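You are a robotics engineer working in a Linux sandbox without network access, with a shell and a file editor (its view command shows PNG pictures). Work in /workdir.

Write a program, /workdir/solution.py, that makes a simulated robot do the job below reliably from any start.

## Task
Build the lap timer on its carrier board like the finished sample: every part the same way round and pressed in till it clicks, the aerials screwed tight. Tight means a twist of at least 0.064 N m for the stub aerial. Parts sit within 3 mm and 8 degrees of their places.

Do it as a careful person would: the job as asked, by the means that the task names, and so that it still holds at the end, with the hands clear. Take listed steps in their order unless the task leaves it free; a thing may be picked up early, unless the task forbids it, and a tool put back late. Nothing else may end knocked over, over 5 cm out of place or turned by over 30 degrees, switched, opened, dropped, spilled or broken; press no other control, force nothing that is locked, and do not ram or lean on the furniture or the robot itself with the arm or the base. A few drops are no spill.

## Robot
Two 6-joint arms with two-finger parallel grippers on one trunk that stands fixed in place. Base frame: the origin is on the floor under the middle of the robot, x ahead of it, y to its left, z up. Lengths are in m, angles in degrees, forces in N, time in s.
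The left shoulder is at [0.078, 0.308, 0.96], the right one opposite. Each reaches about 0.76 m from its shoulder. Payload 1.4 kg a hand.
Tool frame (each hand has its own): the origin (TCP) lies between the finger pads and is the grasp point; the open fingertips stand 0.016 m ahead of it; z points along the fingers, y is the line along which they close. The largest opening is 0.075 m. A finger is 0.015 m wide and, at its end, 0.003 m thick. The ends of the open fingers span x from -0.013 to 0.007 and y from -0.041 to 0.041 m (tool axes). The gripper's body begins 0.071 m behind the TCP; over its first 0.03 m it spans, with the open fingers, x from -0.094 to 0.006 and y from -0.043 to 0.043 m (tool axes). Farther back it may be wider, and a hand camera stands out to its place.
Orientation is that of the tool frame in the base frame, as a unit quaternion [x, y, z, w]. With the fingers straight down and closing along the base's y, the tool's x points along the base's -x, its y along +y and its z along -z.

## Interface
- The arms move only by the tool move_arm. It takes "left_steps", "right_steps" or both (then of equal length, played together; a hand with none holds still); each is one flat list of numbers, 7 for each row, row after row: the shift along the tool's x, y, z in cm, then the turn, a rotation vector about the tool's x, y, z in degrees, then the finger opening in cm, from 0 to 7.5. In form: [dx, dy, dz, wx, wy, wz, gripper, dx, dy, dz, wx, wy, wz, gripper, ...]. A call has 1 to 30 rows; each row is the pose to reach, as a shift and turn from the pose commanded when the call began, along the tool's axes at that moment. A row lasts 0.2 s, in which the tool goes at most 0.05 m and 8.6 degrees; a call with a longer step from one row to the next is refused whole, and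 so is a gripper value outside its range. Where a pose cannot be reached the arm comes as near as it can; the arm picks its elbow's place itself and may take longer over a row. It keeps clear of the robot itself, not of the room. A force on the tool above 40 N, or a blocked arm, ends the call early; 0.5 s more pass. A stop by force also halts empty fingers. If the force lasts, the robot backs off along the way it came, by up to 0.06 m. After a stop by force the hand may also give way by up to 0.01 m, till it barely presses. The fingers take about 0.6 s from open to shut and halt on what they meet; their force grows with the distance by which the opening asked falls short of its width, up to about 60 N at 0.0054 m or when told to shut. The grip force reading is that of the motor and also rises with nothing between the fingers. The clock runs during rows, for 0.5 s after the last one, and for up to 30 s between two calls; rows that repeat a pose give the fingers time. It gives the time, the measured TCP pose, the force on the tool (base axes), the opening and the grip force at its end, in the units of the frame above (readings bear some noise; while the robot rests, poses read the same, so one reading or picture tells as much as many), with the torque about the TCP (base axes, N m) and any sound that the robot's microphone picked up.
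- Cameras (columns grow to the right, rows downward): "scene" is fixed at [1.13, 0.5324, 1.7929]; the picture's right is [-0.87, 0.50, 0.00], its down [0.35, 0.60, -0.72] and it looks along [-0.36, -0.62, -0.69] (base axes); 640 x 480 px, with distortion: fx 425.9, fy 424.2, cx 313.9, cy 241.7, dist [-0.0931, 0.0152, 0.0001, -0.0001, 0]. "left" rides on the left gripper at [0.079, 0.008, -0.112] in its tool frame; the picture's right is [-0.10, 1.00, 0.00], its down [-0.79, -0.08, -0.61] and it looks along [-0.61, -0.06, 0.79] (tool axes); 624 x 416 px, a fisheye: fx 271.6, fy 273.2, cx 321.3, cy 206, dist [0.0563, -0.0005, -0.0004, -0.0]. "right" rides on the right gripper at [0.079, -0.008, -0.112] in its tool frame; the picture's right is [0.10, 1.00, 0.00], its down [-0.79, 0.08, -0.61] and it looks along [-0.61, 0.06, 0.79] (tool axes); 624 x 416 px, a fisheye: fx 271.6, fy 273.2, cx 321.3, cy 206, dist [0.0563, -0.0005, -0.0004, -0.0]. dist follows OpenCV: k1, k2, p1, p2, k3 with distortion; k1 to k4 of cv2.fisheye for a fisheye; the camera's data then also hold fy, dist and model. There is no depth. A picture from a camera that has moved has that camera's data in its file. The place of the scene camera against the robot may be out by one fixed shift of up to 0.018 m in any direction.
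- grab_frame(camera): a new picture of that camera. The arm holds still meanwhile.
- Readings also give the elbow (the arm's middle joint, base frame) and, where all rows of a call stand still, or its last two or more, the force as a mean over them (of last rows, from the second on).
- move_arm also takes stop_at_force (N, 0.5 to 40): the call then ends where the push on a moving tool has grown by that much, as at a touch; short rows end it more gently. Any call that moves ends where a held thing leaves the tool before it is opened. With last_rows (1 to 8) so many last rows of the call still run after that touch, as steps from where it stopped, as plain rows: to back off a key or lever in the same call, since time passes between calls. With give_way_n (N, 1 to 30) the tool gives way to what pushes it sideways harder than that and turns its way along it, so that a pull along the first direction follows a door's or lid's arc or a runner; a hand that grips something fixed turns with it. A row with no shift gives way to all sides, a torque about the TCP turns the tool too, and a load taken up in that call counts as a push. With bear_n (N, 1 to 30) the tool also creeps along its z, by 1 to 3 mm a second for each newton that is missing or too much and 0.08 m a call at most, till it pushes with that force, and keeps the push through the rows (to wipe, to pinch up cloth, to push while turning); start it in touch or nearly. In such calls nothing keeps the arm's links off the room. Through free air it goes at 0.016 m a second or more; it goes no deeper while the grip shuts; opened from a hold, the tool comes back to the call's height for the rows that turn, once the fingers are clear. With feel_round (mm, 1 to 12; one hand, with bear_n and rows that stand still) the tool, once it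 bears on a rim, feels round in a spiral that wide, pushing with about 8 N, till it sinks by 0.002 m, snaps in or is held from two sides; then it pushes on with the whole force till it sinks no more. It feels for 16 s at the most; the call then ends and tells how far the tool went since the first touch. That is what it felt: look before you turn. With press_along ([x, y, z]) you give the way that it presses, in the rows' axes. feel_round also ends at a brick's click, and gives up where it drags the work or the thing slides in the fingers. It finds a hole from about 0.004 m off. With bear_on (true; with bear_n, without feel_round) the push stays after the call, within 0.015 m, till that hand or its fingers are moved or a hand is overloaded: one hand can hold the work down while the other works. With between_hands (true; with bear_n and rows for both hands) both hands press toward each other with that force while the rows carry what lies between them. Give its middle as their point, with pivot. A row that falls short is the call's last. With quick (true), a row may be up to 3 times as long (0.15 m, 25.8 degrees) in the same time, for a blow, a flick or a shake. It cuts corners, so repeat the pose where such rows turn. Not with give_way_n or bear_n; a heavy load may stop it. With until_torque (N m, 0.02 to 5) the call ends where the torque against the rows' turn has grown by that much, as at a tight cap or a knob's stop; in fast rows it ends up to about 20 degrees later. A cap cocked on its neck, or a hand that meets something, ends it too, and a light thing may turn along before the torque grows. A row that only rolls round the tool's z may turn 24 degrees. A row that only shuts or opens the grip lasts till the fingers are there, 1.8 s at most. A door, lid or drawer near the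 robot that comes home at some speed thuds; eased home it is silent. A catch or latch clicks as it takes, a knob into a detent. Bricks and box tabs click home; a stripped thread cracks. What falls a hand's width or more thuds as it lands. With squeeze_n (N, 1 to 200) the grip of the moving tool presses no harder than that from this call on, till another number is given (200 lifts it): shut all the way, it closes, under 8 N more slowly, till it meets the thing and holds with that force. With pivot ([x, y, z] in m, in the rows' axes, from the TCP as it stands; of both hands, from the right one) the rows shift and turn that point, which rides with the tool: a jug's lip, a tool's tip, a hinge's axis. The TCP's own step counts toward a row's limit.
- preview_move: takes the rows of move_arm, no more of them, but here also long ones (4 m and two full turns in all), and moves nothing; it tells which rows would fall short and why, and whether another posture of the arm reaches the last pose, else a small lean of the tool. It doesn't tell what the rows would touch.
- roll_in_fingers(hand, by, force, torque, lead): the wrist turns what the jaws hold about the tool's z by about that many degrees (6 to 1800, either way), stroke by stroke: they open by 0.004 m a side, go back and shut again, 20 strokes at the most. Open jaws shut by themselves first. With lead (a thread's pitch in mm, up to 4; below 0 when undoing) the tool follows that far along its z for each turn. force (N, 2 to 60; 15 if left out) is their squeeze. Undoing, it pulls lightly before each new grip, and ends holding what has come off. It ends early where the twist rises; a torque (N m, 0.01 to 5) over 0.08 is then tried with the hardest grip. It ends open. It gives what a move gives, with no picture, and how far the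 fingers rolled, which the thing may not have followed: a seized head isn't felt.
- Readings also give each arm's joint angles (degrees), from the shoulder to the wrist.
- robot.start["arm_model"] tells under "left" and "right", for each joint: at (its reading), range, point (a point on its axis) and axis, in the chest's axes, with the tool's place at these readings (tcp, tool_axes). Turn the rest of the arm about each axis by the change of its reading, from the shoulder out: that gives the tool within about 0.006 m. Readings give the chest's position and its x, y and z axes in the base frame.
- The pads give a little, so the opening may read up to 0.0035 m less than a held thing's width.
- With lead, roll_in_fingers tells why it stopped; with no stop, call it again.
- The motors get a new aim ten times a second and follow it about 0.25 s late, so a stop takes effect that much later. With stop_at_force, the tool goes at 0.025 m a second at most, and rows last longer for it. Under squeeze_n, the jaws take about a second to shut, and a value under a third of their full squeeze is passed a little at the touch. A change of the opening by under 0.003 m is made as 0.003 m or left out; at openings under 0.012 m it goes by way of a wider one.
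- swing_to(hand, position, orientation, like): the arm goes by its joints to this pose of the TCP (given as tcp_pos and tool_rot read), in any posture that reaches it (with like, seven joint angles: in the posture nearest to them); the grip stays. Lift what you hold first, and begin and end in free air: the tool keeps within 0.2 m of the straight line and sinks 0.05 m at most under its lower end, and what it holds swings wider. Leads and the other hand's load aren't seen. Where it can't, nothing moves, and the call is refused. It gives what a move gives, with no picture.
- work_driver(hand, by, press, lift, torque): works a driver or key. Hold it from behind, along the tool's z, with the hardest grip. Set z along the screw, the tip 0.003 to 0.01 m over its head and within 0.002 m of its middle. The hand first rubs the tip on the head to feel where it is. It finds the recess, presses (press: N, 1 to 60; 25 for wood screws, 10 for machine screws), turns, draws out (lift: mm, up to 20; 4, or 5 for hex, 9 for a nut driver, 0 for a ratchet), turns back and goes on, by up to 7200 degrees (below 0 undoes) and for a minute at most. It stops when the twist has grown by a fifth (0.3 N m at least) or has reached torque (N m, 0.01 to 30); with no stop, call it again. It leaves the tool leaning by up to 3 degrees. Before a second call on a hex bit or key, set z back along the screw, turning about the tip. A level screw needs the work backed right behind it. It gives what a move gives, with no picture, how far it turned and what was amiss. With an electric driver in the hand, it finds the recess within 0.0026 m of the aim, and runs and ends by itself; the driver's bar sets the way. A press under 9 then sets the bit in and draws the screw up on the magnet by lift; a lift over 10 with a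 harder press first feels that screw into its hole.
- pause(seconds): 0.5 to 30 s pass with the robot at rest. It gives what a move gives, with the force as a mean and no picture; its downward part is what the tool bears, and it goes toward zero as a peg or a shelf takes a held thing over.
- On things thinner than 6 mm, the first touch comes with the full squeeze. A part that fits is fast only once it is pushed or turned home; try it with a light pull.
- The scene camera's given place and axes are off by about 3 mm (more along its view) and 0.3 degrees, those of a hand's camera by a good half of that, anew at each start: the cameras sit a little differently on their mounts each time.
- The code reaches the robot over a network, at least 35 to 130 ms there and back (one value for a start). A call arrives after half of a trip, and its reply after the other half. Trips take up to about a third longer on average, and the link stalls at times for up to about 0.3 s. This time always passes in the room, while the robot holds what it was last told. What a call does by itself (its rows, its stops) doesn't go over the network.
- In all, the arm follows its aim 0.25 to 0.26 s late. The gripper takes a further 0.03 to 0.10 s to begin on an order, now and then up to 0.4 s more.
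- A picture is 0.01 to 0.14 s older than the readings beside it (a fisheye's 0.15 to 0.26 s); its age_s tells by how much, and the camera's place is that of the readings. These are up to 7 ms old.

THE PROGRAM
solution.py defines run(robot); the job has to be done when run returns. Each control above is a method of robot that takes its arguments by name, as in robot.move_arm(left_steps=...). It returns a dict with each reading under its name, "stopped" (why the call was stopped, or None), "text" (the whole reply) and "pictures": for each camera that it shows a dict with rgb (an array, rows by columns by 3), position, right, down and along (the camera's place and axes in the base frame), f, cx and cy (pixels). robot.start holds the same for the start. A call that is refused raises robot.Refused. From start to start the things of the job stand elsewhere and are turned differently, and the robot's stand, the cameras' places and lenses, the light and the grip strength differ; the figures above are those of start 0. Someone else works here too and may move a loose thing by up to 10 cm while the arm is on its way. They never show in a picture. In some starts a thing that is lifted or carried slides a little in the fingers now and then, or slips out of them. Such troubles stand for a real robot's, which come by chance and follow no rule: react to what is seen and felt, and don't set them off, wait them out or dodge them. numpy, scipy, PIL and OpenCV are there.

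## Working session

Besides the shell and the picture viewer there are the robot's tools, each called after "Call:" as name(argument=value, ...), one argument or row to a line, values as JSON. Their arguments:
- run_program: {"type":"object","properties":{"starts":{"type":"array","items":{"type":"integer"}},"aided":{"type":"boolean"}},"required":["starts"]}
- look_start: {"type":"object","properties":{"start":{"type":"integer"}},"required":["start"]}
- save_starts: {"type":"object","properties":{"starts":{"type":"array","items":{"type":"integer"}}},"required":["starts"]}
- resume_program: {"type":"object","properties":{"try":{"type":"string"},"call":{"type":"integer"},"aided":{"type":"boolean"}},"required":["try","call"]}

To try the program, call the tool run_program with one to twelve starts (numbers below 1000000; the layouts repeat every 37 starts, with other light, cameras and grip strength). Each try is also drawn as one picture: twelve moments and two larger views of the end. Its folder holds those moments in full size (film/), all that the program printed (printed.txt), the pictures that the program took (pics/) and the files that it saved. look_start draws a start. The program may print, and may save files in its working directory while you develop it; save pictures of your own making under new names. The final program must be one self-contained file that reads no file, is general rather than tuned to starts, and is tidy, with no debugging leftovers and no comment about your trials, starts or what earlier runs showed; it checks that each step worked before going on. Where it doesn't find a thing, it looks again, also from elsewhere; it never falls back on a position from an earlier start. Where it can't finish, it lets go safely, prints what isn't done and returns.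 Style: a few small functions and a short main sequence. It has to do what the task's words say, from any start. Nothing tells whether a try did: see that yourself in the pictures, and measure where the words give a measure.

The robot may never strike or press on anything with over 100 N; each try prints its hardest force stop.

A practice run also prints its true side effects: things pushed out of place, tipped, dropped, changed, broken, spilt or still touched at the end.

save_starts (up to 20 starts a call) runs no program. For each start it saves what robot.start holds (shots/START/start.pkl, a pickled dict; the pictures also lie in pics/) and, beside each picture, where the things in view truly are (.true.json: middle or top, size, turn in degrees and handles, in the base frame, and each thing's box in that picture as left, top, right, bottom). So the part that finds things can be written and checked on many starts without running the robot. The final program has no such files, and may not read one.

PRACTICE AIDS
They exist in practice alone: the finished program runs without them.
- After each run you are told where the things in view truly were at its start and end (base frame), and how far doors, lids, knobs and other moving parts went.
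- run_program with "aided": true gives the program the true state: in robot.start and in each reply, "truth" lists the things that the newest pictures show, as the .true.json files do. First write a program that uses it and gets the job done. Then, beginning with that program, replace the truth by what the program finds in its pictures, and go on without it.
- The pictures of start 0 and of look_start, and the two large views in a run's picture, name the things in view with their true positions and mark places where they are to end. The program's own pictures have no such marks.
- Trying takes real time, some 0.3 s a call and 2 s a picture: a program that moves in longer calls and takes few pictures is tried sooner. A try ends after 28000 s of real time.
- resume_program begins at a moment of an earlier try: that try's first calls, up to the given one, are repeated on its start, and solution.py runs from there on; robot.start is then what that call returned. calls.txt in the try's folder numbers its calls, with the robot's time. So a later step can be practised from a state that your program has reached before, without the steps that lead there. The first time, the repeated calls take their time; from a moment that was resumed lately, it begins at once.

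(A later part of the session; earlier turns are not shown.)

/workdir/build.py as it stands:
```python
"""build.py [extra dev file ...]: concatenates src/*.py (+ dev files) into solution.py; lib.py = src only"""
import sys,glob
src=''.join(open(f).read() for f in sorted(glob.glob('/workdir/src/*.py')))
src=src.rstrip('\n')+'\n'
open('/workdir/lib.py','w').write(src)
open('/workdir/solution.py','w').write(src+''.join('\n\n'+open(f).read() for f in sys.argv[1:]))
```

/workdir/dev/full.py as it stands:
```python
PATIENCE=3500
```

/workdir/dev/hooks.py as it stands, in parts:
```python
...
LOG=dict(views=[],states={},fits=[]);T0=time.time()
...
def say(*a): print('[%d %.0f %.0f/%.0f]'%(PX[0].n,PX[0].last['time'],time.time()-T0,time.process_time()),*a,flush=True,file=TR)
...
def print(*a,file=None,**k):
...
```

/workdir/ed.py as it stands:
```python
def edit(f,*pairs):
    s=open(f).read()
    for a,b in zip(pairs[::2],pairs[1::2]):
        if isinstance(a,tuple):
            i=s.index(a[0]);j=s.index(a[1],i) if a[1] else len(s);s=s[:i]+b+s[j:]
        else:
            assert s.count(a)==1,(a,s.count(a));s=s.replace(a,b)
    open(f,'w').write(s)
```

```bash
cd /workdir; export OMP_NUM_THREADS=1 OPENBLAS_NUM_THREADS=1; cat dev/hooks.py; sed -n 60,100p fake.py; timeout 240 python fake.py 5 > f1.out 2>&1; tail -30 f1.out; cat ev_34.log
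```

```text
import pickle,time,sys,traceback,copy
np.set_printoptions(precision=1,suppress=True,linewidth=200,legacy='1.25')
LOG=dict(views=[],states={},fits=[]);T0=time.time()
class Proxy:
    def __init__(s,r): s.r=r;s.start=r.start;s.Refused=r.Refused;s.n=0;s.last=r.start;s.truth=None
    def __getattr__(s,k):
        f=getattr(s.r,k)
        def g(**kw):
            s.n+=1
            try: r=f(**kw)
            except s.Refused as e: say('   REFUSED',k,str(e)[:200]);raise
            if 'time' in r: s.last=r
            if r.get('truth'): s.truth=r['truth']
            ex={a:b for a,b in r.items() if ('out of reach' in a or a in('stopped','heard')) and b}
            if ex: say('   <%s>'%k,str(ex)[:260])
            return r
        return g
PX=[None];BENCHES=[None]
TR=open('trace.txt','w')
def say(*a): print('[%d %.0f %.0f/%.0f]'%(PX[0].n,PX[0].last['time'],time.time()-T0,time.process_time()),*a,flush=True,file=TR)
def wrap(cls,name,after=None,before=None):
    f=getattr(cls,name) if cls else globals()[name]
    def g(*a,**k):
        c=before(*a,**k) if before else None
        r=f(*a,**k)
        if after: after(r,c,*a,**k)
        return r
    setattr(cls,name,g) if cls else globals().__setitem__(name,g)
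def hd(h): return 'p%.0f y%.0f l%.0f'%(np.degrees(np.arcsin(-h[2,0])),np.degrees(np.arctan2(-h[0,1],h[1,1])),np.degrees(np.arcsin(h[2,1])))
def pd(p): return '%s %s yaw %.0f tilt %.0f q%.2f'%(p.kind.name,p.middle,np.degrees(np.arctan2(*(p.pose[1::-1,0] if abs(p.pose[2,2])>.7 else p.pose[1::-1,2]))),np.degrees(np.arccos(np.clip(p.pose[2,2],-1,1))),p.quality)
def wgap(a,b): return np.r_[origin(b)-origin(a),Rotation.from_matrix(b[:3,:3]@a[:3,:3].T).as_rotvec(degrees=True)]
def snap_parts(P): return [(KINDS.index(p.kind),p.pose,p.quality,p.turned) for p in P]
def pose_of(new,old):
    a,b=new[0].corners,old[0].corners;R=Rotation.align_vectors(a-a.mean(0),b-b.mean(0))[0].as_matrix();return frame(R,a.mean(0)-R@b.mean(0))
def light(d):
    v=d.pop('view',None)
    if v: d.update(camera=v.camera,mount=v.mount,opening=v.opening,joints=v.joints,information=v.information)
    return d
def _look(v,c,s):
    if len(LOG['views'])>8: light(LOG['views'][-8])
    b=BENCHES[0];LOG['views'].append(dict(n=PX[0].n,arm=s.name,view=v,cam0=v.camera,truth=PX[0].truth,base=s.rig.base,carrier=b.carrier,loose=snap_parts(b.loose),fitted=snap_parts(b.fitted),tray=pose_of(b.tray,TRAY),mat=pose_of(b.mat,MAT)))
wrap(Arm,'look',_look)
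def _locate(r,c,s,view,part,guess,prior,*a,**k):
    LOG['fits'].append(dict(view=len(LOG['views'])-1,kind=KINDS.index(part.kind),start=c,guess=guess,prior=prior,pose=r[1],match=r[0]))
    say('   locate v%d m%.2f'%(len(LOG['views'])-1,r[0]),'moved',wgap(c,r[1]),'reg',None if view.information is None else wgap(LOG['views'][-1]['cam0']@inv(view.mount),view.tool))
wrap(Bench,'locate',_locate,lambda s,view,part,*a,**k:part.pose)
wrap(Bench,'scan',lambda r,c,s,v,centre,radius:say(' scan v%d'%(len(LOG['views'])-1),centre,[pd(p) for p in s.loose if p not in c] if radius<100 else [p.kind.name[:9] for p in s.loose if p not in c]),lambda s,*a:list(s.loose))
wrap(Hold,'take',lambda r,c,s:say('  taken w%.1f'%s.arm.width,'slip',gap(s.planned,s.grasp.pose)),lambda s:say(' take',pd(s.part),s.arm.name,hd(s.part.pose@s.grasp.pose),'cost %.1f'%s.grasp.cost))
wrap(Planner,'best_seat',lambda r,c,s,arm,g,w:say('  goal SEAT',None if r is None else (hd(s.seat@r@g),'slack %.0f'%arm.slack(s.seat@r@g))))
wrap(Planner,'best_stage',lambda r,c,s,arm,g,w:say('  goal stage',None if r is None else (origin(r),hd(r@g),'slack %.0f'%arm.slack(r@g))))
wrap(Hold,'comes_free',lambda r,c,s:say('   FREE',r,'%.1f'%(s.arm.pose[2,3]-c)),lambda s:s.arm.pose[2,3])
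wrap(Hold,'abandon',None,lambda s,p:say('  ABANDON w%.1f'%s.arm.width,origin(s.arm.pose)))
wrap(Hold,'find',lambda r,c,s,v:LOG.__setitem__('last',r))
wrap(Bench,'search',None,lambda s,k,a:say(' SEARCH',k.name,a))
wrap(None,'in_the_way',lambda r,c,*a:r and say(' BLOCKER',pd(r),a[-1]))
def print(*a,file=None,**k):
    import builtins
    if file: return builtins.print(*a,file=file,**k)
    e=sys.exc_info()[1]
    say('TROUBLE' if e else 'RESULT',*a,'' if e is None or isinstance(e,Trouble) else 'Error '+traceback.format_exc()[-900:])
    if not e: builtins.print(*a)
    elif not isinstance(e,(Trouble,PX[0].Refused)):
        LOG['bugs']=LOG.get('bugs',0)+1
        if LOG['bugs']>2: raise e
def truth_near(b,p):
    T=[t for t in PX[0].truth or [] if t['name']==NAMES[KINDS.index(p.kind)]]
    t=min(T,key=lambda t:norm(put(b.rig.base,np.multiply(t['centre'],1e3))-p.middle),default=None)
    return t and (put(b.rig.base,np.multiply(t['centre'],1e3)),t['yaw'],t['tilt'])
NAMES=['yellow fuse','round buzzer','stub aerial','video receiver module','red power module','blue display module','green processor module','purple logger module','round cell','menu knob','green key cap','red key cap']
def off(h,pose,seat): return gap(h.bench.carrier@at(*origin(seat)),pose@inv(seat)@at(*origin(seat)))
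def felt(f): return off(f.hold,inv(f.hold.drift)@f.arm.pose@inv(f.hold.grasp.pose),f.seat)
def _sight(r,c,s,resting=None,**k):
    seat=min(s.kind.seats,key=lambda t:norm(origin(t)-origin(s.part.pose)));m,raw=LOG['last']
    if norm(origin(seat)-origin(s.part.pose))<35 and 'just_taken' not in k:
        seat=min((seat@turn('z',a*360/s.kind.symmetry) for a in range(s.kind.symmetry)),key=lambda t:norm(off(s,s.part.pose,t)[3:]))
        say('   AT' if resting is None else '   ON',off(s,s.part.pose,seat),'raw',off(s,raw,seat),'slip',gap(s.planned,s.grasp.pose),'m%.2f'%m,'' if resting is None else 'want z%.1f'%off(s,resting,seat)[2])
    if s.kind is BUZZER: say('   SPIN',pd(s.part),truth_near(s.bench,s.part))
wrap(Hold,'sight',_sight)
wrap(Fitting,'hook',lambda r,c,s,w,lean,aim:say('   HOOKED',w.sum(0)[:2],aim[:2],felt(s),'lean %.0f'%norm(lean),'elbow %.0f'%s.arm.joints[2]))
wrap(Fitting,'press',lambda r,c,s,*a:say('   PUSH',a[0],r,felt(s)))
wrap(Fastening,'screw',lambda r,c,s,a:say('   SCREWED',r,a,'%.0f'%s.hold.part.turned,truth_near(s.hold.bench,s.hold.part)))
wrap(Fitting,'stroke',lambda r,c,s,a,f,**k:say('   STROKE',a,f,'%.0f'%s.hold.part.turned,'w%.1f'%s.arm.width,'stud',put(s.hold.drift@s.hold.bench.carrier,s.centre)-s.centre,'hand',c,truth_near(s.hold.bench,s.hold.part)),lambda s,*a,**k:wgap(s.hand(),s.arm.pose) if isinstance(s,Fastening) else 0)
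wrap(Planner,'best_swing',lambda r,c,s:say('  FASTEN',r[0].name,hd(s.seat@r[1].pose),origin(r[1].pose),r[2],'slack %.0f'%r[0].slack(s.seat@r[1].pose)))
wrap(Fastening,'sight_carrier',lambda r,c,s:r or say('   NO CARRIER'))
wrap(Fastening,'review',lambda r,c,s:say('  REVIEW',s.hold.part in s.hold.bench.fitted))
wrap(Fitting,'sits',lambda r,c,s,p:say('   SITS',r,s.offset(p)))
wrap(Arm,'lower',lambda r,c,s,p,h,t=False:say('   lower',h,int(t),r,'lag',(s.lag*10)))
wrap(Bench,'look',lambda r,c,s,*a:say('   CARRIER',gap(np.eye(4),s.carrier)) if c is not s.carrier else 0,lambda s,*a:s.carrier)
ARMKEYS=('errors','tcp_sightings','opening','load','aim','lag','stopped','lens')
def save_state(b,**extra):
    LOG['states'][PX[0].n]=copy.deepcopy(dict(base=b.rig.base,arms=[{k:(vars(a)[k] if k!='lens' else dict(f=a.lens.focal[0],fy=a.lens.focal[1],cx=a.lens.centre[0],cy=a.lens.centre[1],dist=a.lens.dist)) for k in ARMKEYS} for a in b.rig.arms],sightings=[b.rig.sightings[a] for a in b.rig.arms],carrier=b.carrier,failures=b.failures,missed=snap_parts(b.missed),loose=snap_parts(b.loose),fitted=snap_parts(b.fitted),tray=pose_of(b.tray,TRAY),mat=pose_of(b.mat,MAT),extra=extra,time=PX[0].last['time']))
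def restore(robot,folder,n):
    d=pickle.load(open(f'/workdir/runs/{folder}/log.pkl','rb'))['states'][n]
    rig=Rig.__new__(Rig);rig.robot=robot;rig.time=0;rig.heard='';rig.base=d['base'];arms=[]
    for (name,side),x in zip((('right',-1),('left',1)),d['arms']):
        a=Arm.__new__(Arm);vars(a).update(x,rig=rig,name=name,side=side);a.lens=Lens(dict(x['lens'],rgb=np.zeros((416,624,3))));a.joints=a.aim;a.width=a.opening;a.heard='';arms.append(a)
        if name+'_tcp_pos' in robot.start: a.note(robot.start)
    rig.arms=tuple(arms);rig.sightings=dict(zip(arms,d['sightings']));b=BENCHES[0]=Bench(rig)
    b.loose,b.fitted=([Part(KINDS[k],*p) for k,*p in d[w]] for w in('loose','fitted'));b.tray,b.mat=(moved(d[k] if d[k].ndim>1 else at(*d[k]),S) for k,S in(('tray',TRAY),('mat',MAT)));b.carrier=d['carrier'];b.failures=d['failures'];b.missed=[Part(KINDS[k],*p) for k,*p in d['missed']];b.update();robot.n=n;b.extra=d.get('extra',{})
    return b
def find_state(robot):
    import glob
    for f in sorted(glob.glob('/workdir/runs/0[2-9]*/calls.txt'))[::-1]:
        for l in open(f):
            w=l.split()
            if len(w)>2 and w[0].isdigit() and abs(float(w[1])-robot.start['time'])<.06:
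                try:
                    b=restore(robot,f.split('/')[-2],int(w[0]))
                    if max(np.abs(a.aim-a.joints).max() for a in b.rig.arms)<4: say('RESUMED',f,w[0]);return b,f.split('/')[-2],int(w[0])
                except (KeyError,FileNotFoundError): pass
def dump(b):
    V=[light(d) for d in LOG['views']]
    save_state(b);rig=b.rig
    pickle.dump(dict(LOG,views=V,base=rig.base,lens={a.name:dict(f=a.lens.focal[0],fy=a.lens.focal[1],cx=a.lens.centre[0],cy=a.lens.centre[1],dist=a.lens.dist) for a in rig.arms},errors={a.name:a.errors for a in rig.arms},tcp={a.name:a.tcp_sightings for a in rig.arms},sightings={a.name:rig.sightings[a] for a in rig.arms}),open('log.pkl','wb'))
wrap(None,'install',None,lambda b,k,seat,a:say('INSTALL',k.name,origin(seat)))
wrap(None,'advance',None,lambda b,*a:save_state(b))
wrap(Bench,'__init__',lambda r,c,s,rig:BENCHES.__setitem__(0,s))
def begin(robot):
    b=Bench(Rig(robot))
    for arm in b.rig.arms: b.rig.calibrate(arm);b.survey(arm)
    for p in b.loose: say('   ',pd(p))
    return b
_run=run
def run(robot):
    robot=PX[0]=Proxy(robot)
    try: globals().get('main',_run)(robot)
    except Exception: say(traceback.format_exc());print(traceback.format_exc()[-400:])
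    finally: import resource;say('END',resource.getrusage(0).ru_maxrss//1024,'MB');dump(BENCHES[0])
def _follow(r,c,s,path,**k):
    L=PX[0].last
    if s.opening==0: LOG['twist']='tz %.2f F %s'%(L[s.name+'_ft_torque'][2],np.array(L[s.name+'_contact_force']))+' Tfull '+str(L[s.name+'_ft_torque'])
wrap(Arm,'follow',_follow)
wrap(Fitting,'stroke',lambda r,c,s,*a,**k:say('   TWIST',LOG.get('twist'),'arm',put(inv(s.arm.rig.base),s.centre)[:2]-put(inv(s.arm.rig.base),origin(s.arm.pose))[:2]))
wrap(Planner,'best_drag',lambda r,c,s,p,w:say('  DRAG',pd(p),r[0].name,hd(p.pose@r[1].pose),w))
        if s.trouble and s.rng.random()<s.trouble and len(rows)>8:
            P=[p for p in s.parts if p not in s.seated and all(x['held'] is not p for x in s.A.values())]
            if P:
                p=P[s.rng.integers(len(P))];m=p.middle+np.r_[s.rng.uniform(-70,70,2),0]
                if abs(height_at(grow(s.H,25),m)-height_at(s.G,p.middle))<.1 and m[0]>-165 and m[0]<0 and min(norm(q.middle-m) for q in s.parts)>40: p.pose=at(*m-p.middle)@p.pose;print('FAKE moved',p.kind.name)
        return s.reply(heard=heard)
    def swing_to(s,hand,position,orientation,like):
        a=s.A[hand];a['cmd']=a['pose']=frame(Rotation.from_quat(orientation).as_matrix(),np.multiply(position,1e3));return s.reply()
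    def grab_frame(s,camera):
        a=s.A[camera];m=at(78.9,7.7*a['side'],-112.3)@turn('z',90+5.6*a['side'])@turn('x',-37.75);T=s.true(a);eye=inv(T@m)
        D=Drawing(a['lens'],[([TABLE,*MAT,*TRAY,*CARRIER,*FIXTURES],eye),(hand_solids(a['w']+1.2*(a['held'] is not None)),inv(m))]+[(p.solids,eye) for p in s.parts],np.s_[0:416,0:624])
        up=D.normals[:,2:].clip(0,1);C=D.colours*(SIDE_LIGHT+up*np.subtract(1,SIDE_LIGHT));C[0]=90
        rgb=(blur(mean4(C.astype(F32)[D.face]),.7)+s.rng.normal(0,2,(416,624,3))).clip(0,255).astype(np.uint8);c=a['pose']@m
        return s.reply(pictures={camera:dict(s.start['pictures'][camera],rgb=rgb,position=origin(c)/1e3,right=c[:3,0],down=c[:3,1],along=c[:3,2])})
if __name__=='__main__':
    st=int(sys.argv[1]);f=Fake(st,float(sys.argv[2]) if len(sys.argv)>2 else 0);d=f'/workdir/runs/fake{st}';os.makedirs(d,exist_ok=True);os.system(f'cp /workdir/solution.py {d}/');os.chdir(d);sys.path.insert(0,d)
    import solution;solution.run(f);print('FAKE',st,'seated',len(f.seated),'sim time',round(f.t),'cpu',round(time.process_time()),[p.kind.name for p in f.parts if p not in f.seated][:6])
```

```bash
cd /workdir; export OMP_NUM_THREADS=1 OPENBLAS_NUM_THREADS=1; echo "PATIENCE=3200" > dev/full.py; python build.py dev/hooks.py dev/full.py; (timeout 420 python -u fake.py 5 > f1.out 2>&1 &) ; sleep 5; cat src/d_detect.py | head -320; cat ev_34.log
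```

```text
# ---------------------------------------------------------------- finding loose parts

PITCH = 1.5  # mm between the samples of a patch
MAP_START, MAP_SIZE = np.array([-340, -800]), (600, 1400)


@dataclass(eq=False)
class Part:
    kind: Kind
    pose: np.ndarray
    quality: float = 1.0  # of a loose part: how well it was seen; of a fitted one: whether it proved fast
    turned: float = 0.0   # how far it has been screwed on
    laid: bool = False    # whether the robot has just laid it down so
    pushes: int = 0       # how often it was worked at on its seat in vain

    @property
    def middle(self):
        return put(self.pose, [0, 0, self.kind.size[2] / 2])

    @property
    def solids(self):
        return moved(self.pose, self.kind.solids)

    def count_in(self, parts):
        """How many of these parts are of the same kind and in the same place."""
        return sum(part.kind is self.kind and norm(part.middle - self.middle) < 20 for part in parts)


def height_map(solids, ground=None):
    """The height of the solids over each square millimetre."""
    heights = np.full(MAP_SIZE, -200, F32) if ground is None else ground.copy()
    for solid in solids:
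        low = np.clip(np.floor(solid.corners.min(0)[:2]) - MAP_START, 0, MAP_SIZE).astype(int)
        high = np.clip(np.ceil(solid.corners.max(0)[:2]) + 1 - MAP_START, 0, MAP_SIZE).astype(int)
        x, y = np.ogrid[low[0]:high[0], low[1]:high[1]]
        top, bottom = np.inf, -np.inf
        for (a, b, c), offset in zip(solid.normals, solid.offsets):
            level = (offset - a * (x + MAP_START[0]) - b * (y + MAP_START[1])) / (c if abs(c) > 1e-6 else 1e-6)
            top, bottom = (top, np.maximum(bottom, level)) if c < -1e-6 else (np.minimum(top, level), bottom)
        cells = heights[low[0]:high[0], low[1]:high[1]]
        np.maximum(cells, np.where(top >= bottom, top, -200), out=cells)
    return heights


def height_at(heights, points):
    rows, columns = (np.clip(points[..., i] - (MAP_START[i] - .5), 0, MAP_SIZE[i] - 1).astype(int) for i in (0, 1))
    return heights[rows, columns]


def placed_as_seen(views, solids):
    """The mat or the tray where it truly lies. The top of each is less yellow than the bench."""
    low, high = solids[0].corners.min(0), solids[0].corners.max(0)
    middle, half, reach = np.r_[(low + high)[:2] / 2, high[2]], (high - low) / 2, 70
    x, y = (np.arange(-int(side) - 16 - reach, int(side) + 17 + reach) for side in half[:2])
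    grid, edges = np.stack(np.broadcast_arrays(x[:, None], y, 0), -1), 0
    for view in views:
        yellow, clear = (cv2.remap(image.astype(F32), view.pixel(grid + middle).astype(F32), None, cv2.INTER_LINEAR)
                         for image in (tones(blur(view.rgb.astype(F32), 1))[..., 2], view.clear))
        edges = edges + np.dstack(np.gradient(yellow)).clip(-.02, .02) * clear[..., None]
    fits = []
    for yaw in range(-10, 11):
        outside = (abs(put(turn('z', -yaw), grid[reach:-reach, reach:-reach])) - half)[..., :2].max(2).clip(-2, 2)
        _, score, _, place = cv2.minMaxLoc(cv2.matchTemplate(edges, np.dstack(np.gradient(F32(outside))), cv2.TM_CCORR))
        fits.append((score, place[1] - reach, place[0] - reach, yaw))
    _, x, y, yaw = max(fits)
    return moved(at(x, y) @ at(*middle) @ turn('z', yaw) @ at(*-middle), solids)


@cache
def rests(kind):
    """The ways in which a part can lie on a level top, the usual ones first."""
    sides = [turn('y', 90) @ turn('z', spin) for spin in ((0,) if kind.round else (0, 90, 180, 270)[:4 // kind.symmetry])]
    ways = [np.eye(4), turn('y', 180), *sides]
    if kind in (CELL, AERIAL):
        ways = [sides[0], ways[0]]
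    ways = [way @ at(z=-kind.size[2] / 2) for way in ways]
    return [at(z=-put(way, corners(kind.solids))[:, 2].min()) @ way for way in ways]


def nearest_rest(kind, pose):
    axes = np.s_[2:3] if kind.round else np.s_[0:3]
    return min(rests(kind), key=lambda rest: norm(rest[2, axes] - pose[2, axes]))


def odds(kind, poses):
    """How likely it is that a part lies in this way."""
    return np.where((abs(poses[..., 2, 2] - rests(kind)[0][2, 2]) < .45) | (kind is FUSE), 1, .75)


def support(ground, part):
    """The level on which a part lies, and by how much its highest prop is higher.

    On an edge it lies on the higher level if that bears nearly half of it.
    """
    points = part.kind.bulk @ part.pose[:3, :3].T + part.middle
    under = np.sort(height_at(ground, points[points[:, 2] < points[:, 2].min() + 3.5]).clip(-32))
    level = under[len(under) * 3 // 5:].mean()
    return level, under[-1] - level


def end_for_end(view, part):
    """The turn that mends a cap's or knob's pose if its hole shows where its top should be, or the other way round."""
    size, sight = part.kind.size, origin(view.camera) - part.middle
    top_shows = part.pose[:3, 2] @ sight / norm(sight)
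    if part.kind in (KNOB, START_CAP, STOP_CAP) and abs(top_shows) > .4:
        end, ring = UP * size[2] * (top_shows > 0), turn('z', np.arange(0, 360, 45))[:, :3, 0]
        spots = [view.pixel(put(part.pose, end + ring * radius)).T[::-1] for radius in (1, size[0] / 3)]
        inner, outer = (map_coordinates(view.rgb.max(2) + F32(8), spot, order=1) for spot in spots)
        if (inner.min() < .55 * np.median(outer)) if top_shows > 0 else (inner.min() > .8 * np.median(outer)):
            return at(z=size[2]) @ turn('x', 180)
    return np.eye(4)


def unlike(seen, colour, darker, brighter):
    """Under 1 where a tone could be this colour in some light."""
    strength = norm(colour[1:]) + 1e-6
    along = seen[..., 1:] @ colour[1:] / strength - strength
    across = seen[..., 1:] @ (colour[:0:-1] * [1, -1]) / strength
    light = seen[..., 0] - colour[0]
    off = np.maximum(np.maximum(-light - darker, light - brighter), 0)
    return (along / (.25 + .45 * strength)) ** 2 + (across / (.25 + .15 * strength)) ** 2 + (off / .45) ** 2


def outlines(kind, turns, plane, steps):
    """A part in each orientation as seen square to a plane: twice the colour's number, plus one if it faces up."""
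    to_part = (np.swapaxes(turns[:, :3, :3], 1, 2) @ plane[:3, :3]).astype(F32)
    grid = np.stack(np.broadcast_arrays(steps, steps[:, None], 1), -1).astype(F32)
    shape = (len(turns), len(steps), len(steps))
    depth, face, colours = np.full(shape, np.inf, F32), np.full(shape, -1, np.int8), {}
    for solid in moved(at(z=-kind.size[2] / 2), kind.solids):
        outline = solid.corners @ to_part[..., :2]
        inside = (steps >= outline.min(1)[..., None]) & (steps <= outline.max(1)[..., None])
        which, row, column = np.nonzero(inside[:, 1, :, None] & inside[:, 0, None])
        normals = (solid.normals @ to_part + 1e-6).astype(F32).T
        slope = normals[2][:, which]
        cuts = (solid.offsets.astype(F32)[:, None] - normals[0][:, which] * grid[row, column, 0]
                - normals[1][:, which] * grid[row, column, 1]) / slope
        entries = np.where(slope < 0, cuts, -np.inf)
        entry = entries.max(0)
        hit = (entry < np.where(slope < 0, np.inf, cuts).min(0)) & (entry < depth[which, row, column])
        numbers = [2 * colours.setdefault(tuple(colour), len(colours)) for colour in solid.colours]
        looks, place = numbers + (turns[:, 2, :3] @ solid.normals.T > .5), (which[hit], row[hit], column[hit])
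        depth[place], face[place] = entry[hit], looks[which[hit], entries[:, hit].argmax(0)]
    return face, list(colours)


class Scan:
    """A picture parted into bench and things, in which parts are sought one after the other."""

    def __init__(self, bench, view):
        self.bench, self.view = bench, view
        tops = ([TABLE], bench.mat, bench.tray, [LEDGE])
        bodies = [(solids, inv(view.camera)) for solids in (*tops, moved(bench.carrier, bench.board()), FIXTURES)]
        drawing = Drawing(view.lens, bodies, np.s_[0:view.lens.size[1], 0:view.lens.size[0]])
        body = drawing.body[drawing.face[:, :, 0]]
        self.points = put(view.camera, np.moveaxis(drawing.rays[..., 0], 0, -1) / (drawing.nearness[..., :1] + 1e-6))
        self.known = view.clear & (grow(np.uint8((body < 0) | (body > 3 + (view.information is not None))), 1) == 0)
        image = blur(view.rgb.astype(F32), .6)
        areas = [(self.known & (body == i), colour) for i, colour in enumerate((WOOD, PINK, PLANK, SLATE))]
        areas = [(area, colour, np.median(image[area], 0)) for area, colour in areas if area.sum() > 300]
        gain = np.average([usual / colour for _, colour, usual in areas] + [np.ones(3)], 0,
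                          [area.sum() * (colour != SLATE) for area, colour, _ in areas] + [1])
        self.tones = tones(image / gain)
        unlike_board = (((self.tones - tones(mean4(drawing.colours[drawing.face]))) / [1, .4, .4]) ** 2).sum(2)
        unlike_board = cv2.morphologyEx(F32(1.8 * unlike_board - .15).clip(0, 1), cv2.MORPH_OPEN, np.ones((5, 5)))
        self.taken, self.on_carrier = np.zeros(body.shape, F32), grow(np.uint8(body == 4), 2) > 0
        self.thing = self.known * np.where(self.on_carrier, unlike_board, F32(1))
        for area, _, usual in areas:
            near = grow(np.uint8(area), 4) > 0
            self.thing[near] = np.minimum(self.thing, self.unlike_top(area, tones(usual / gain)))[near]
        bare = (1 - self.thing) * self.known * (body == 0)
        self.glare = blur(bare * F32(image[..., 2] / gain[2] - WOOD[2]).clip(0), 15) / (blur(bare, 15) + .01)

    def unlike_top(self, area, usual):
        """How much each pixel differs from this top as it looks nearby, in glare or in shade."""
        shaded = unlike(self.tones, usual, .5, .2) * 4
        plain = area * (shaded < .6)
        for _ in range(5):
            weight = (plain * area).astype(F32)
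            local = (blur(self.tones * weight[..., None], 5) + usual * 1e-3) / (blur(weight, 5) + 1e-3)[..., None]
            differs = (((self.tones - local) / [.28, .16, .2]) ** 2).sum(2)
            plain = (differs < .3) | (shaded < .3)
        return np.minimum(np.minimum(differs, shaded), 1)

    def patch(self, point):
        """Samples the picture on a plane through the point that faces the camera. Higher things in front hide it."""
        self.plane = facing(self.view.camera, point)
        steps = np.arange(-36, 37) * PITCH
        grid = put(self.plane, np.stack(np.broadcast_arrays(steps, steps[:, None], 0), -1))
        pixels = self.view.pixel(grid).astype(F32)
        images = self.tones, self.thing, self.known, self.taken, self.glare, self.points[..., 2]
        seen, thing, known, taken, glare, level = (cv2.remap(F32(image), pixels, None, cv2.INTER_LINEAR) for image in images)
        known *= level < np.maximum(grid[..., 2], point[2] - 1)
        self.sample, self.gains = (seen, thing, known, taken, glare[36, 36]), {}

    def gain(self, colour, upward):
        """What each sample of the patch says for a face of this colour. Where the bench glares, so may a part's top."""
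        if (colour, upward) not in self.gains:
            seen, thing, known, taken, glare = self.sample
            shades = np.add.outer([0, glare / 2, glare], colour) if upward else [np.multiply(colour, SIDE_LIGHT)]
            darker = .5 if colour == YELLOW else .2
            misfit = np.min([unlike(seen, tones(shade), darker, .2) for shade in shades], 0).clip(0, 1)
            self.gains[colour, upward] = (thing - .8 * misfit) * known * (1 - taken) - .3 * taken - .05 * (1 - known)
        return self.gains[colour, upward]

    def match(self, kind, turns, reach):
        """For each of a part's orientations its best score in the patch, its shift there and its area in sight."""
        half = int(norm(kind.size) / 2 / PITCH)
        reach = min(reach, 36 - half)
        steps = np.arange(-half, half + 1) * PITCH
        face, looks = outlines(kind, turns, self.plane, steps)
        scores, edge = 0, 36 - half - reach
        for index in np.unique(face)[1:]:
            gain = self.gain(looks[index // 2], index % 2)[edge:73 - edge, edge:73 - edge].astype(F32)
            used = (face == index).any(0)
            shifted = sliding_window_view(gain, (2 * reach + 1,) * 2)[used]
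            scores = scores + (face[:, used] == index).astype(F32) @ shifted.reshape(len(shifted), -1)
        rows, columns = np.divmod(scores.argmax(1), 2 * reach + 1)
        in_sight = sliding_window_view(self.sample[2].clip(.3), face.shape[1:])[rows + edge, columns + edge]
        return scores.max(1), (np.c_[columns, rows] - reach) * PITCH, (in_sight * (face >= 0)).sum((1, 2))

    def rest_on_ground(self, kind, attitude, point):
        """The part as it lies on the ground, on the line of sight through a point."""
        eye, rise = origin(self.view.camera), nearest_rest(kind, attitude)[2] @ [0, 0, kind.size[2] / 2, 1]
        level = height_at(self.bench.ground, point + kind.bulk).max(initial=-32)
        for _ in range(3):
            point = eye + (point - eye) * (level + rise - eye[2]) / (point[2] - eye[2])
            part = Part(kind, at(*point) @ attitude @ at(z=-kind.size[2] / 2))
            level = support(self.bench.ground, part)[0]
        return part

    def guesses(self, kind):
        """The likeliest few, distinct ways in which a part may lie in the patch: (score, kind, orientation, point)."""
        yaws = turn('z', np.arange(0, 360, 20))
        ways = [frame(way[:3, :3], (0, 0, 0)) for way in rests(kind)]
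        turns = [(yaws[:len(yaws) // kind.symmetry + 1] if abs(way[2, 2]) > .5 else yaws) @ way for way in ways]
        turns = np.concatenate(turns)
        scores, shifts, _ = self.match(kind, turns, 12 if max(kind.size) > 30 else 8)
        scores = scores * odds(kind, turns)
        for _ in range(min(4, len(turns) // 6)):
            best = scores.argmax()
            yield scores[best], kind, turns[best], put(self.plane, [*shifts[best], 0])
            scores[norm(gap(turns[best], turns), axis=1) < 50] = 0

    def polish(self, kind, attitude, point):
        """Turns a guess to its best score, and tilts it where it may lie tilted. Gives the score and the part."""
        part = self.rest_on_ground(kind, attitude, point)
        self.patch(part.middle)
        axes, up = 'z' if self.bench.lies_level(part) else 'zxy', attitude[2, :3]
        for size in (16, 10, 10, 6, 3):
            turns = np.array([attitude] + [turn(axis, size * way) @ attitude for axis in axes for way in (1, -1)])
            scores, shifts, areas = self.match(kind, turns, 3)
            tilts = np.degrees(np.arccos(np.clip(turns[:, 2, :3] @ up, -1, 1)))
            scores = scores - areas * (.015 * (tilts > 1) + .0012 * tilts)
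            best = scores.argmax()
            attitude = turns[best]
        part = self.rest_on_ground(kind, attitude, put(self.plane, [*shifts[best], 0]))
        part.quality = scores[best] / areas[best]
        return scores[best], part

    def best_part(self, point, kinds):
        """The part that best explains the picture round a point. One that was seen there before gets a hearing too."""
        self.patch(point)
        guesses = sorted((guess for kind in kinds for guess in self.guesses(kind)), key=lambda guess: -guess[0])
        earlier = [part for part in self.bench.loose
                   if part.kind in kinds and norm(part.middle - point) < max(part.kind.size) * .6]
        guesses = [(np.inf, part.kind, frame(part.pose[:3, :3], (0, 0, 0)), part.middle) for part in earlier] + guesses[:12]
        best, best_merit = None, 5
        for (rough, *guess), old in zip_longest(guesses, earlier):
            if rough > max(.7 * best_merit, 12):
                score, part = self.polish(*guess)
                score = score * (1.25 if old and old.laid else odds(part.kind, part.pose))
                if score > best_merit and part.quality > .2:
                    match = self.bench.refine(self.view, part, 8 if old else 3)
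                    merit = score * max(match, 0) ** 2
                    part.quality = part.quality * match + max(match - .75, 0) + .1 * bool(old and match > .7)
                    if merit > best_merit and match > .55:
                        best, best_merit = part, merit
        return best

    def parts(self, kinds, centre, radius, sought):
        """All parts of these kinds that lie within the radius. Of the sought kind a faint likeness will do."""
        x, y = self.points[..., 0], self.points[..., 1]
        open_ground = (np.hypot(x - centre[0], y - centre[1]) < radius) & (x < 130) & (y > -640) & (y < 380)
        on_carrier = (abs(centre - origin(self.bench.carrier))[:2] < [85, 125]).all()
        open_ground &= on_carrier | ~self.on_carrier
        sigma = 4.5 * self.view.lens.focal[0] / norm(centre - origin(self.view.camera))
        earlier = np.zeros_like(self.thing)
        for part in self.bench.loose:
            cv2.circle(earlier, self.view.pixel(part.middle).round().astype(int), 2, .45, -1)
        found = []
        for _ in range(30):
            heat = np.maximum(blur(self.thing * (1 - self.taken), sigma), earlier * (1 - self.taken)) * open_ground
            peak = np.unravel_index(heat.argmax(), heat.shape)
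            if heat[peak] < .4:
                break
            sight = self.points[peak] - origin(self.view.camera)
            part = self.best_part(self.points[peak] + sight * 7 / sight[2], kinds)
            deceptive = part and (part.middle[1] > 343 or part.middle[2] < BENCH)  # the dark gap at the bench's end
            if part and part.quality > (.55 if deceptive else .17 if part.kind is sought else .3):
                outline = cv2.convexHull(self.view.pixel(corners(part.solids)).round().astype(np.int32))
                cv2.fillConvexPoly(self.taken, outline, 1)
                part.pose = part.pose @ end_for_end(self.view, part)
                found.append(part)
                if self.taken[peak]:
                    continue
            open_ground &= norm(self.points - self.points[peak], axis=-1) > 13
        return found
```

```bash
cd /workdir; sleep 100; cat ev_34.log | tail -30; grep -v locate runs/fake5/trace.txt | tail -20
```

```text
fuse 34 [0.31 0.46 0.69]; buzzer 31 [0.46 0.66 0.75]; stub aer 142 [0.34 0.7  0.86]; video re 121 [0.3  0.57 0.74]; power mo 20 [0.48 0.58 0.78]; display 19 [0.66 0.82 0.9 ]; processo 33 [0.4  0.5  0.72]; logger 30 [0.41 0.51 0.78]; cell 55 [0.59 0.79 0.95]; menu kno 0 ; green ke 0 ; red key  3 [0.99 1.   1.05]; 19
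[273 423 100/101]    lower 8 1 [ 0.  0. -0.] lag [-2.7 -2.7 -2.6  2.5 -2.7 -3. ]
[274 430 100/101]    <move_arm> {'heard': 'snap'}
[274 430 100/101]    HOOKED [ 2.  -0.1] [ 1.8 -0.1] [ 0.3  0.7 -0.7  0.1 -0.3  3.7] lean 8 elbow 111
[275 430 101/102]    AT [ 0.4  0.1 -0.   0.  -0.5  3.8] raw [ 0.2  0.1  0.  -0.  -0.7  3.8] slip [ 0.3  0.5  0.3 -0.1  1.   0. ] m0.98 
[275 430 101/102]    SITS True [ 0.4 -0.   0.5]
[277 433 101/102]    STROKE 95 4 95 w11.3 stud [0.4 0.1 0.2] hand 0 None
[277 433 101/102]    TWIST tz 0.00 F [0 0 0] Tfull [0, 0, 0] arm [ -1.  -10.2]
[280 436 102/103]   FASTEN left p25 y60 l0 [-2.  -3.5 35.6] 135 slack 12
[282 444 102/103]    lower 12 0 [0.8 1.5 3.3] lag [-2.7 -2.9 -2.3  2.2 -2.6 -3.1]
[284 446 102/103]    lower 26 1 [ 0.  -0.   0.1] lag [-2.7 -2.9 -2.3  2.2 -2.6 -3.1]
[288 452 103/104]    STROKE 135 4 230 w11.3 stud [ 0.4  0.3 -0. ] hand [-0.1  0.1  0.  -0.  -0.1 -0.1] None
[288 452 103/104]    TWIST tz 0.00 F [0 0 0] Tfull [0, 0, 0] arm [ 0.6 -4. ]
[294 462 104/105]    STROKE 135 4 365 w11.1 stud [ 0.4  0.2 -0. ] hand [-0.4 -0.6 -1.   0.3  0.1  0.1] None
[294 462 104/105]    TWIST tz 0.00 F [0 0 0] Tfull [0, 0, 0] arm [ 0.8 -4.8]
[300 472 105/106]    STROKE 135 4 500 w11.3 stud [ 0.4  0.3 -0. ] hand [-0.4 -0.6 -1.   0.3  0.1  0.1] None
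[300 472 105/106]    TWIST tz 0.00 F [0 0 0] Tfull [0, 0, 0] arm [ 0.9 -4.8]
[306 482 107/108]    STROKE 135 4 635 w11.3 stud [ 0.4  0.2 -0. ] hand [-0.4 -0.6 -1.   0.3  0.1  0.1] None
[306 482 107/108]    TWIST tz 0.00 F [0 0 0] Tfull [0, 0, 0] arm [ 0.9 -4.8]
[312 492 108/109]    STROKE 135 4 770 w11.3 stud [ 0.4  0.3 -0. ] hand [-0.4 -0.6 -1.   0.3  0.1  0.1] None
[312 492 108/109]    TWIST tz 0.00 F [0 0 0] Tfull [0, 0, 0] arm [ 0.9 -4.8]
```

```bash
cd /workdir; for d in runs/033* runs/030* runs/029* runs/031* runs/032*; do echo $d $(tail -1 $d/trace.txt); done; grep -v locate runs/fake5/trace.txt | grep -E "TROUBLE|INSTALL|Error" | tail -20
```

```text
runs/033_start631 [1272 2717 6883/623] END 337 MB
runs/033_start632 [1053 2318 6157/485] END 340 MB
runs/033_start637 [1191 2849 7685/961] END 341 MB
runs/033_start639 [1407 2935 7384/661] END 346 MB
runs/033_start642 [1121 2375 6639/530] END 348 MB
runs/033_start643 [1547 3593 9016/1450] END 394 MB
runs/033_start645 [1462 3574 8368/1194] END 394 MB
runs/033_start649 [1334 3608 8666/1474] END 360 MB
runs/033_start651 [1540 3537 8487/1183] END 344 MB
runs/033_start653 [1432 3225 8071/1026] END 342 MB
runs/033_start654 [1562 3513 9765/1167] END 394 MB
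runs/033_start662 [1013 2174 6234/419] END 336 MB
runs/030_start562 [1399 3179 7263/998] END 390 MB
runs/030_start566 [1235 2660 5869/518] END 344 MB
runs/030_start567 [1420 3534 8174/1437] END 383 MB
runs/030_start569 [1380 3513 7709/1432] END 390 MB
runs/030_start571 [1501 3541 7841/1237] END 355 MB
runs/030_start572 [1504 3556 8396/1104] END 358 MB
runs/030_start574 [1064 2258 5226/369] END 347 MB
runs/030_start577 [1384 3660 8320/1522] END 353 MB
runs/030_start579 [1171 3513 8386/1978] END 360 MB
runs/030_start581 [1597 3613 7739/807] END 351 MB
runs/030_start585 [1455 3020 6618/457] END 342 MB
runs/030_start588 [1171 3026 6966/1108] END 358 MB
runs/029_start483 [573 1211 2709/232] END 280 MB
runs/029_start490 [632 1283 2824/148] END 271 MB
runs/029_start493 [552 1172 2563/280] END 264 MB
runs/029_start494 [433 1185 2736/639] END 279 MB
runs/029_start495 [527 1158 2554/336] END 297 MB
runs/029_start497 [606 1178 2717/199] END 293 MB
runs/029_start503 [558 1161 2607/170] END 259 MB
runs/029_start504 [569 1152 2616/176] END 263 MB
runs/029_start508 [611 1269 2799/186] END 308 MB
runs/029_start511 [574 1195 2546/251] END 265 MB
runs/029_start515 [660 1327 3043/183] END 294 MB
runs/029_start516 [635 1226 2834/213] END 261 MB
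runs/031_start577
runs/032_start577
[42 49 35/36] INSTALL fuse [58. 54.  0.]
[112 169 55/56] INSTALL buzzer [ 58. -54.   0.]
[137 207 63/64] INSTALL stub aerial [ 58.  -27.    5.9]
[236 367 86/87] INSTALL stub aerial [58.  27.   5.9]
[365 577 118/119] INSTALL stub aerial [ 58.  -81.    5.9]
tail: cannot open 'runs/031_start577/trace.txt' for reading: No such file or directory
tail: cannot open 'runs/032_start577/trace.txt' for reading: No such file or directory
```

```bash
cd /workdir; for n in 012 014 016 018 020 021 022 023 024 025 026 027 028; do c=$(ls -d runs/${n}_* 2>/dev/null | wc -l); d=$(ls -d runs/${n}_* 2>/dev/null| head -1); echo $n $c $(tail -1 $d/trace.txt 2>/dev/null); done; cat runs/033_start637/printed.txt | tail -5; ls runs/033_start637 | head; du -sh runs; df -h /workdir | tail -1
```

```text
012 1
014 1
016 1
018 1
020 1
021 6
022 4 [511 944 2294/163] END
023 9 [240 418 966/84] END
024 1 [180 291 536/15] END
025 12 [215 374 808/71] END
026 4 [63 110 165/5] END
027 1 [261 2 75/1] END
028 12 [1109 2404 5820/385] END
The lap timer is built.
calls.txt
film
film.png
log.pkl
pics
printed.txt
solution.py
trace.txt
5.2G	runs
/dev/vda        252G  6.8G   75G   9% /
```

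```bash
cd /workdir; export OMP_NUM_THREADS=1 OPENBLAS_NUM_THREADS=1; (timeout 300 python -u fake.py 16 0.02 > f3.out 2>&1 &) ; sleep 280; for s in 5 16; do grep -v locate runs/fake$s/trace.txt | grep -E "TROUBLE|INSTALL|Error|RESULT|SEARCH" | cut -c1-200 | tail -32; done; cat f1.out f3.out
```

```text
[42 49 35/36] INSTALL fuse [58. 54.  0.]
[112 169 55/56] INSTALL buzzer [ 58. -54.   0.]
[137 207 63/64] INSTALL stub aerial [ 58.  -27.    5.9]
[236 367 86/87] INSTALL stub aerial [58.  27.   5.9]
[365 577 118/119] INSTALL stub aerial [ 58.  -81.    5.9]
[493 779 149/150] INSTALL stub aerial [58.  81.   5.9]
[493 779 149/150]  SEARCH stub aerial 0
[495 783 152/153] TROUBLE <lambda>() takes 6 positional arguments but 7 were given Error back (most recent call last):
TypeError: <lambda>() takes 6 positional arguments but 7 were given
[624 993 187/187] INSTALL video receiver [ 30. -27.   0.]
[635 1011 200/200] TROUBLE the hand does not hold the video receiver squarely 
[660 1051 215/216] INSTALL video receiver [30. 27.  0.]
[742 1178 263/263] INSTALL video receiver [ 30. -81.   0.]
[786 1250 291/289] INSTALL video receiver [30. 81.  0.]
[876 1389 322/320] TROUBLE the video receiver did not go into its socket 
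[927 1466 337/335] INSTALL power module [-10. -93.   0.]
[937 1481 340/339] TROUBLE the hand does not hold the power module squarely 
[976 1544 352/351] INSTALL display [-10. -44.   0.]
[1016 1602 363/361] INSTALL processor [-32.   4.   0.]
[1026 1615 364/363] TROUBLE the hand does not hold the processor squarely 
[1036 1630 366/364] TROUBLE the hand does not hold the processor squarely 
[1046 1644 371/369] TROUBLE the hand does not hold the processor squarely 
[1056 1664 377/375] TROUBLE the processor lay badly and was dragged aside 
[1084 1706 385/383] TROUBLE the hand does not hold the processor squarely 
[1123 1769 394/392] INSTALL logger [-32.    4.    8.1]
[103 157 103/103] TROUBLE the fuse lay badly and was dragged aside 
[113 173 112/112] TROUBLE the fuse lay badly and was dragged aside 
[123 189 122/122] TROUBLE the fuse lay badly and was dragged aside 
[133 206 133/133] TROUBLE the fuse lay badly and was dragged aside 
[150 224 144/143] TROUBLE the right arm was stopped on its way 
[166 247 147/146] TROUBLE the hand does not hold the fuse squarely 
[187 272 155/154] TROUBLE the hand does not hold the fuse squarely 
[197 288 161/160] TROUBLE the fuse lay badly and was dragged aside 
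[207 307 167/166] TROUBLE the fuse lay badly and was dragged aside 
[207 307 167/166] INSTALL buzzer [ 58. -54.   0.]
[225 333 178/177] TROUBLE the right arm was stopped on its way 
[251 378 188/187] INSTALL stub aerial [ 58.  -27.    5.9]
[268 397 192/191] TROUBLE the left arm was stopped on its way 
[274 405 203/202] TROUBLE the stub aerial is not where it was 
[276 406 207/206] TROUBLE the stub aerial cannot be reached where it lies 
[452 636 257/255] INSTALL stub aerial [58.  27.   5.9]
[456 641 263/261] TROUBLE the stub aerial is not where it was 
[456 641 263/261]  SEARCH stub aerial 1
[458 642 267/264] TROUBLE <lambda>() takes 6 positional arguments but 7 were given Error most recent call last):
TypeError: <lambda>() takes 6 positional arguments but 7 were given
[462 647 272/269] TROUBLE the stub aerial is not where it was 
[462 647 272/269]  SEARCH stub aerial 3
[464 650 275/273] TROUBLE <lambda>() takes 6 positional arguments but 7 were given Error most recent call last):
TypeError: <lambda>() takes 6 positional arguments but 7 were given
[464 650 275/273]  SEARCH stub aerial 4
[466 651 278/275] TROUBLE <lambda>() takes 6 positional arguments but 7 were given Error most recent call last):
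TypeError: <lambda>() takes 6 positional arguments but 7 were given
TypeError: <lambda>() takes 6 positional arguments but 7 were given
[466 651 278/275] TROUBLE  in search
TypeError: <lambda>() takes 6 positional arguments but 7 were given
 Error                 ^^^^^^^
TypeError: <lambda>() takes 6 positional arguments but 7 were given
FAKE dropped fuse [-156.5 -131.6   -1.6]
FAKE dropped fuse [-161.3 -130.2   -1.6]
FAKE dropped fuse [54.8 63.8 10.1]
FAKE dropped buzzer [-148.6  -98.6   -3.1]
FAKE dropped stub aerial [ 60.7 -25.3  12.3]
Traceback (most recent call last):
  File "/workdir/fake.py", line 76, in <module>
    import solution;solution.run(f);print('FAKE',st,'seated',len(f.seated),'sim time',round(f.t),'cpu',round(time.process_time()),[p.kind.name for p in f.parts if p not in f.seated][:6])
                    ~~~~~~~~~~~~^^^
  File "/workdir/runs/fake16/solution.py", line 2223, in run
    except Exception: say(traceback.format_exc());print(traceback.format_exc()[-400:])
                                                  ~~~~~^^^^^^^^^^^^^^^^^^^^^^^^^^^^^^^
  File "/workdir/runs/fake16/solution.py", line 2160, in print
    if LOG['bugs']>2: raise e
                      ^^^^^^^
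  File "/workdir/runs/fake16/solution.py", line 2222, in run
    try: globals().get('main',_run)(robot)
         ~~~~~~~~~~~~~~~~~~~~~~~~~~^^^^^^^
  File "/workdir/runs/fake16/solution.py", line 2088, in run
    if (kind is not LOGGER or (PROCESSOR, 0) not in todo) and install(bench, kind, kind.seats[row], angle):
                                                              ~~~~~~~^^^^^^^^^^^^^^^^^^^^^^^^^^^^^^^^^^^^^
  File "/workdir/runs/fake16/solution.py", line 2121, in g
    r=f(*a,**k)
  File "/workdir/runs/fake16/solution.py", line 2074, in install
    print(trouble)
    ~~~~~^^^^^^^^^
  File "/workdir/runs/fake16/solution.py", line 2160, in print
    if LOG['bugs']>2: raise e
                      ^^^^^^^
  File "/workdir/runs/fake16/solution.py", line 2068, in install
    if advance(bench, kind, seat, angle):
       ~~~~~~~^^^^^^^^^^^^^^^^^^^^^^^^^^
  File "/workdir/runs/fake16/solution.py", line 2121, in g
    r=f(*a,**k)
  File "/workdir/runs/fake16/solution.py", line 2051, in advance
    bench.search(kind, angle)
    ~~~~~~~~~~~~^^^^^^^^^^^^^
  File "/workdir/runs/fake16/solution.py", line 2121, in g
    r=f(*a,**k)
  File "/workdir/runs/fake16/solution.py", line 1556, in search
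    self.scan(self.look_at(self.rig.arm_near(point), point, distance, angle), point, radius, kind)
    ~~~~~~~~~^^^^^^^^^^^^^^^^^^^^^^^^^^^^^^^^^^^^^^^^^^^^^^^^^^^^^^^^^^^^^^^^^^^^^^^^^^^^^^^^^^^^^
  File "/workdir/runs/fake16/solution.py", line 2122, in g
    if after: after(r,c,*a,**k)
              ~~~~~^^^^^^^^^^^^
TypeError: <lambda>() takes 6 positional arguments but 7 were given
```

```bash
cd /workdir; export OMP_NUM_THREADS=1 OPENBLAS_NUM_THREADS=1; pkill -f fake.py; python - <<'E'
from ed import edit
edit('dev/hooks.py',"lambda r,c,s,v,centre,radius:say(' scan","lambda r,c,s,v,centre,radius,*a:say(' scan")
edit('dev/hooks.py',"if LOG['bugs']>2: raise e","if LOG['bugs']>25: raise e")
E
python build.py dev/hooks.py dev/full.py; grep -n "PATIENCE" solution.py; python - <<'E'
import inspect,lib,re
# every wrapped function's signature, to compare with the hooks by eye
for c,n in re.findall(r"wrap\((\w+),'(\w+)'",open('dev/hooks.py').read()):
    f=getattr(getattr(lib,c),n) if c!='None' else getattr(lib,n);print(c,n,inspect.signature(f))
E
```

```text
1963:PATIENCE = 6500  # seconds after which nothing new is begun
2065:        if bench.rig.time > PATIENCE or norm(origin(bench.carrier)) > ADRIFT:
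2233:PATIENCE=3200
Arm look (self)
Bench locate (self, view, part, guess, prior, reach)
Bench scan (self, view, centre, radius, sought=None)
Hold take (self)
Planner best_seat (self, arm, pose, width)
Planner best_stage (self, arm, pose, width)
Hold comes_free (self)
Hold abandon (self, planner)
Hold find (self, view)
Bench search (self, kind, angle)
None in_the_way (bench, part, seat, cost)
Hold sight (self, resting=None, depth_trust=0.15, just_taken=False)
Fitting hook (self, ways, lean, aim)
Fitting press (self, force, rocking)
Fastening screw (self, angle)
Fitting stroke (self, angle, force, **options)
Planner best_swing (self)
Fastening sight_carrier (self)
Fastening review (self)
Fitting sits (self, pose)
Arm lower (self, pose, height, touching=False)
Bench look (self, arm, held=())
None install (bench, kind, seat, angle)
None advance (bench, kind, seat, angle)
Bench __init__ (self, rig)
Arm follow (self, path, **options)
Fitting stroke (self, angle, force, **options)
Planner best_drag (self, part, way)
```

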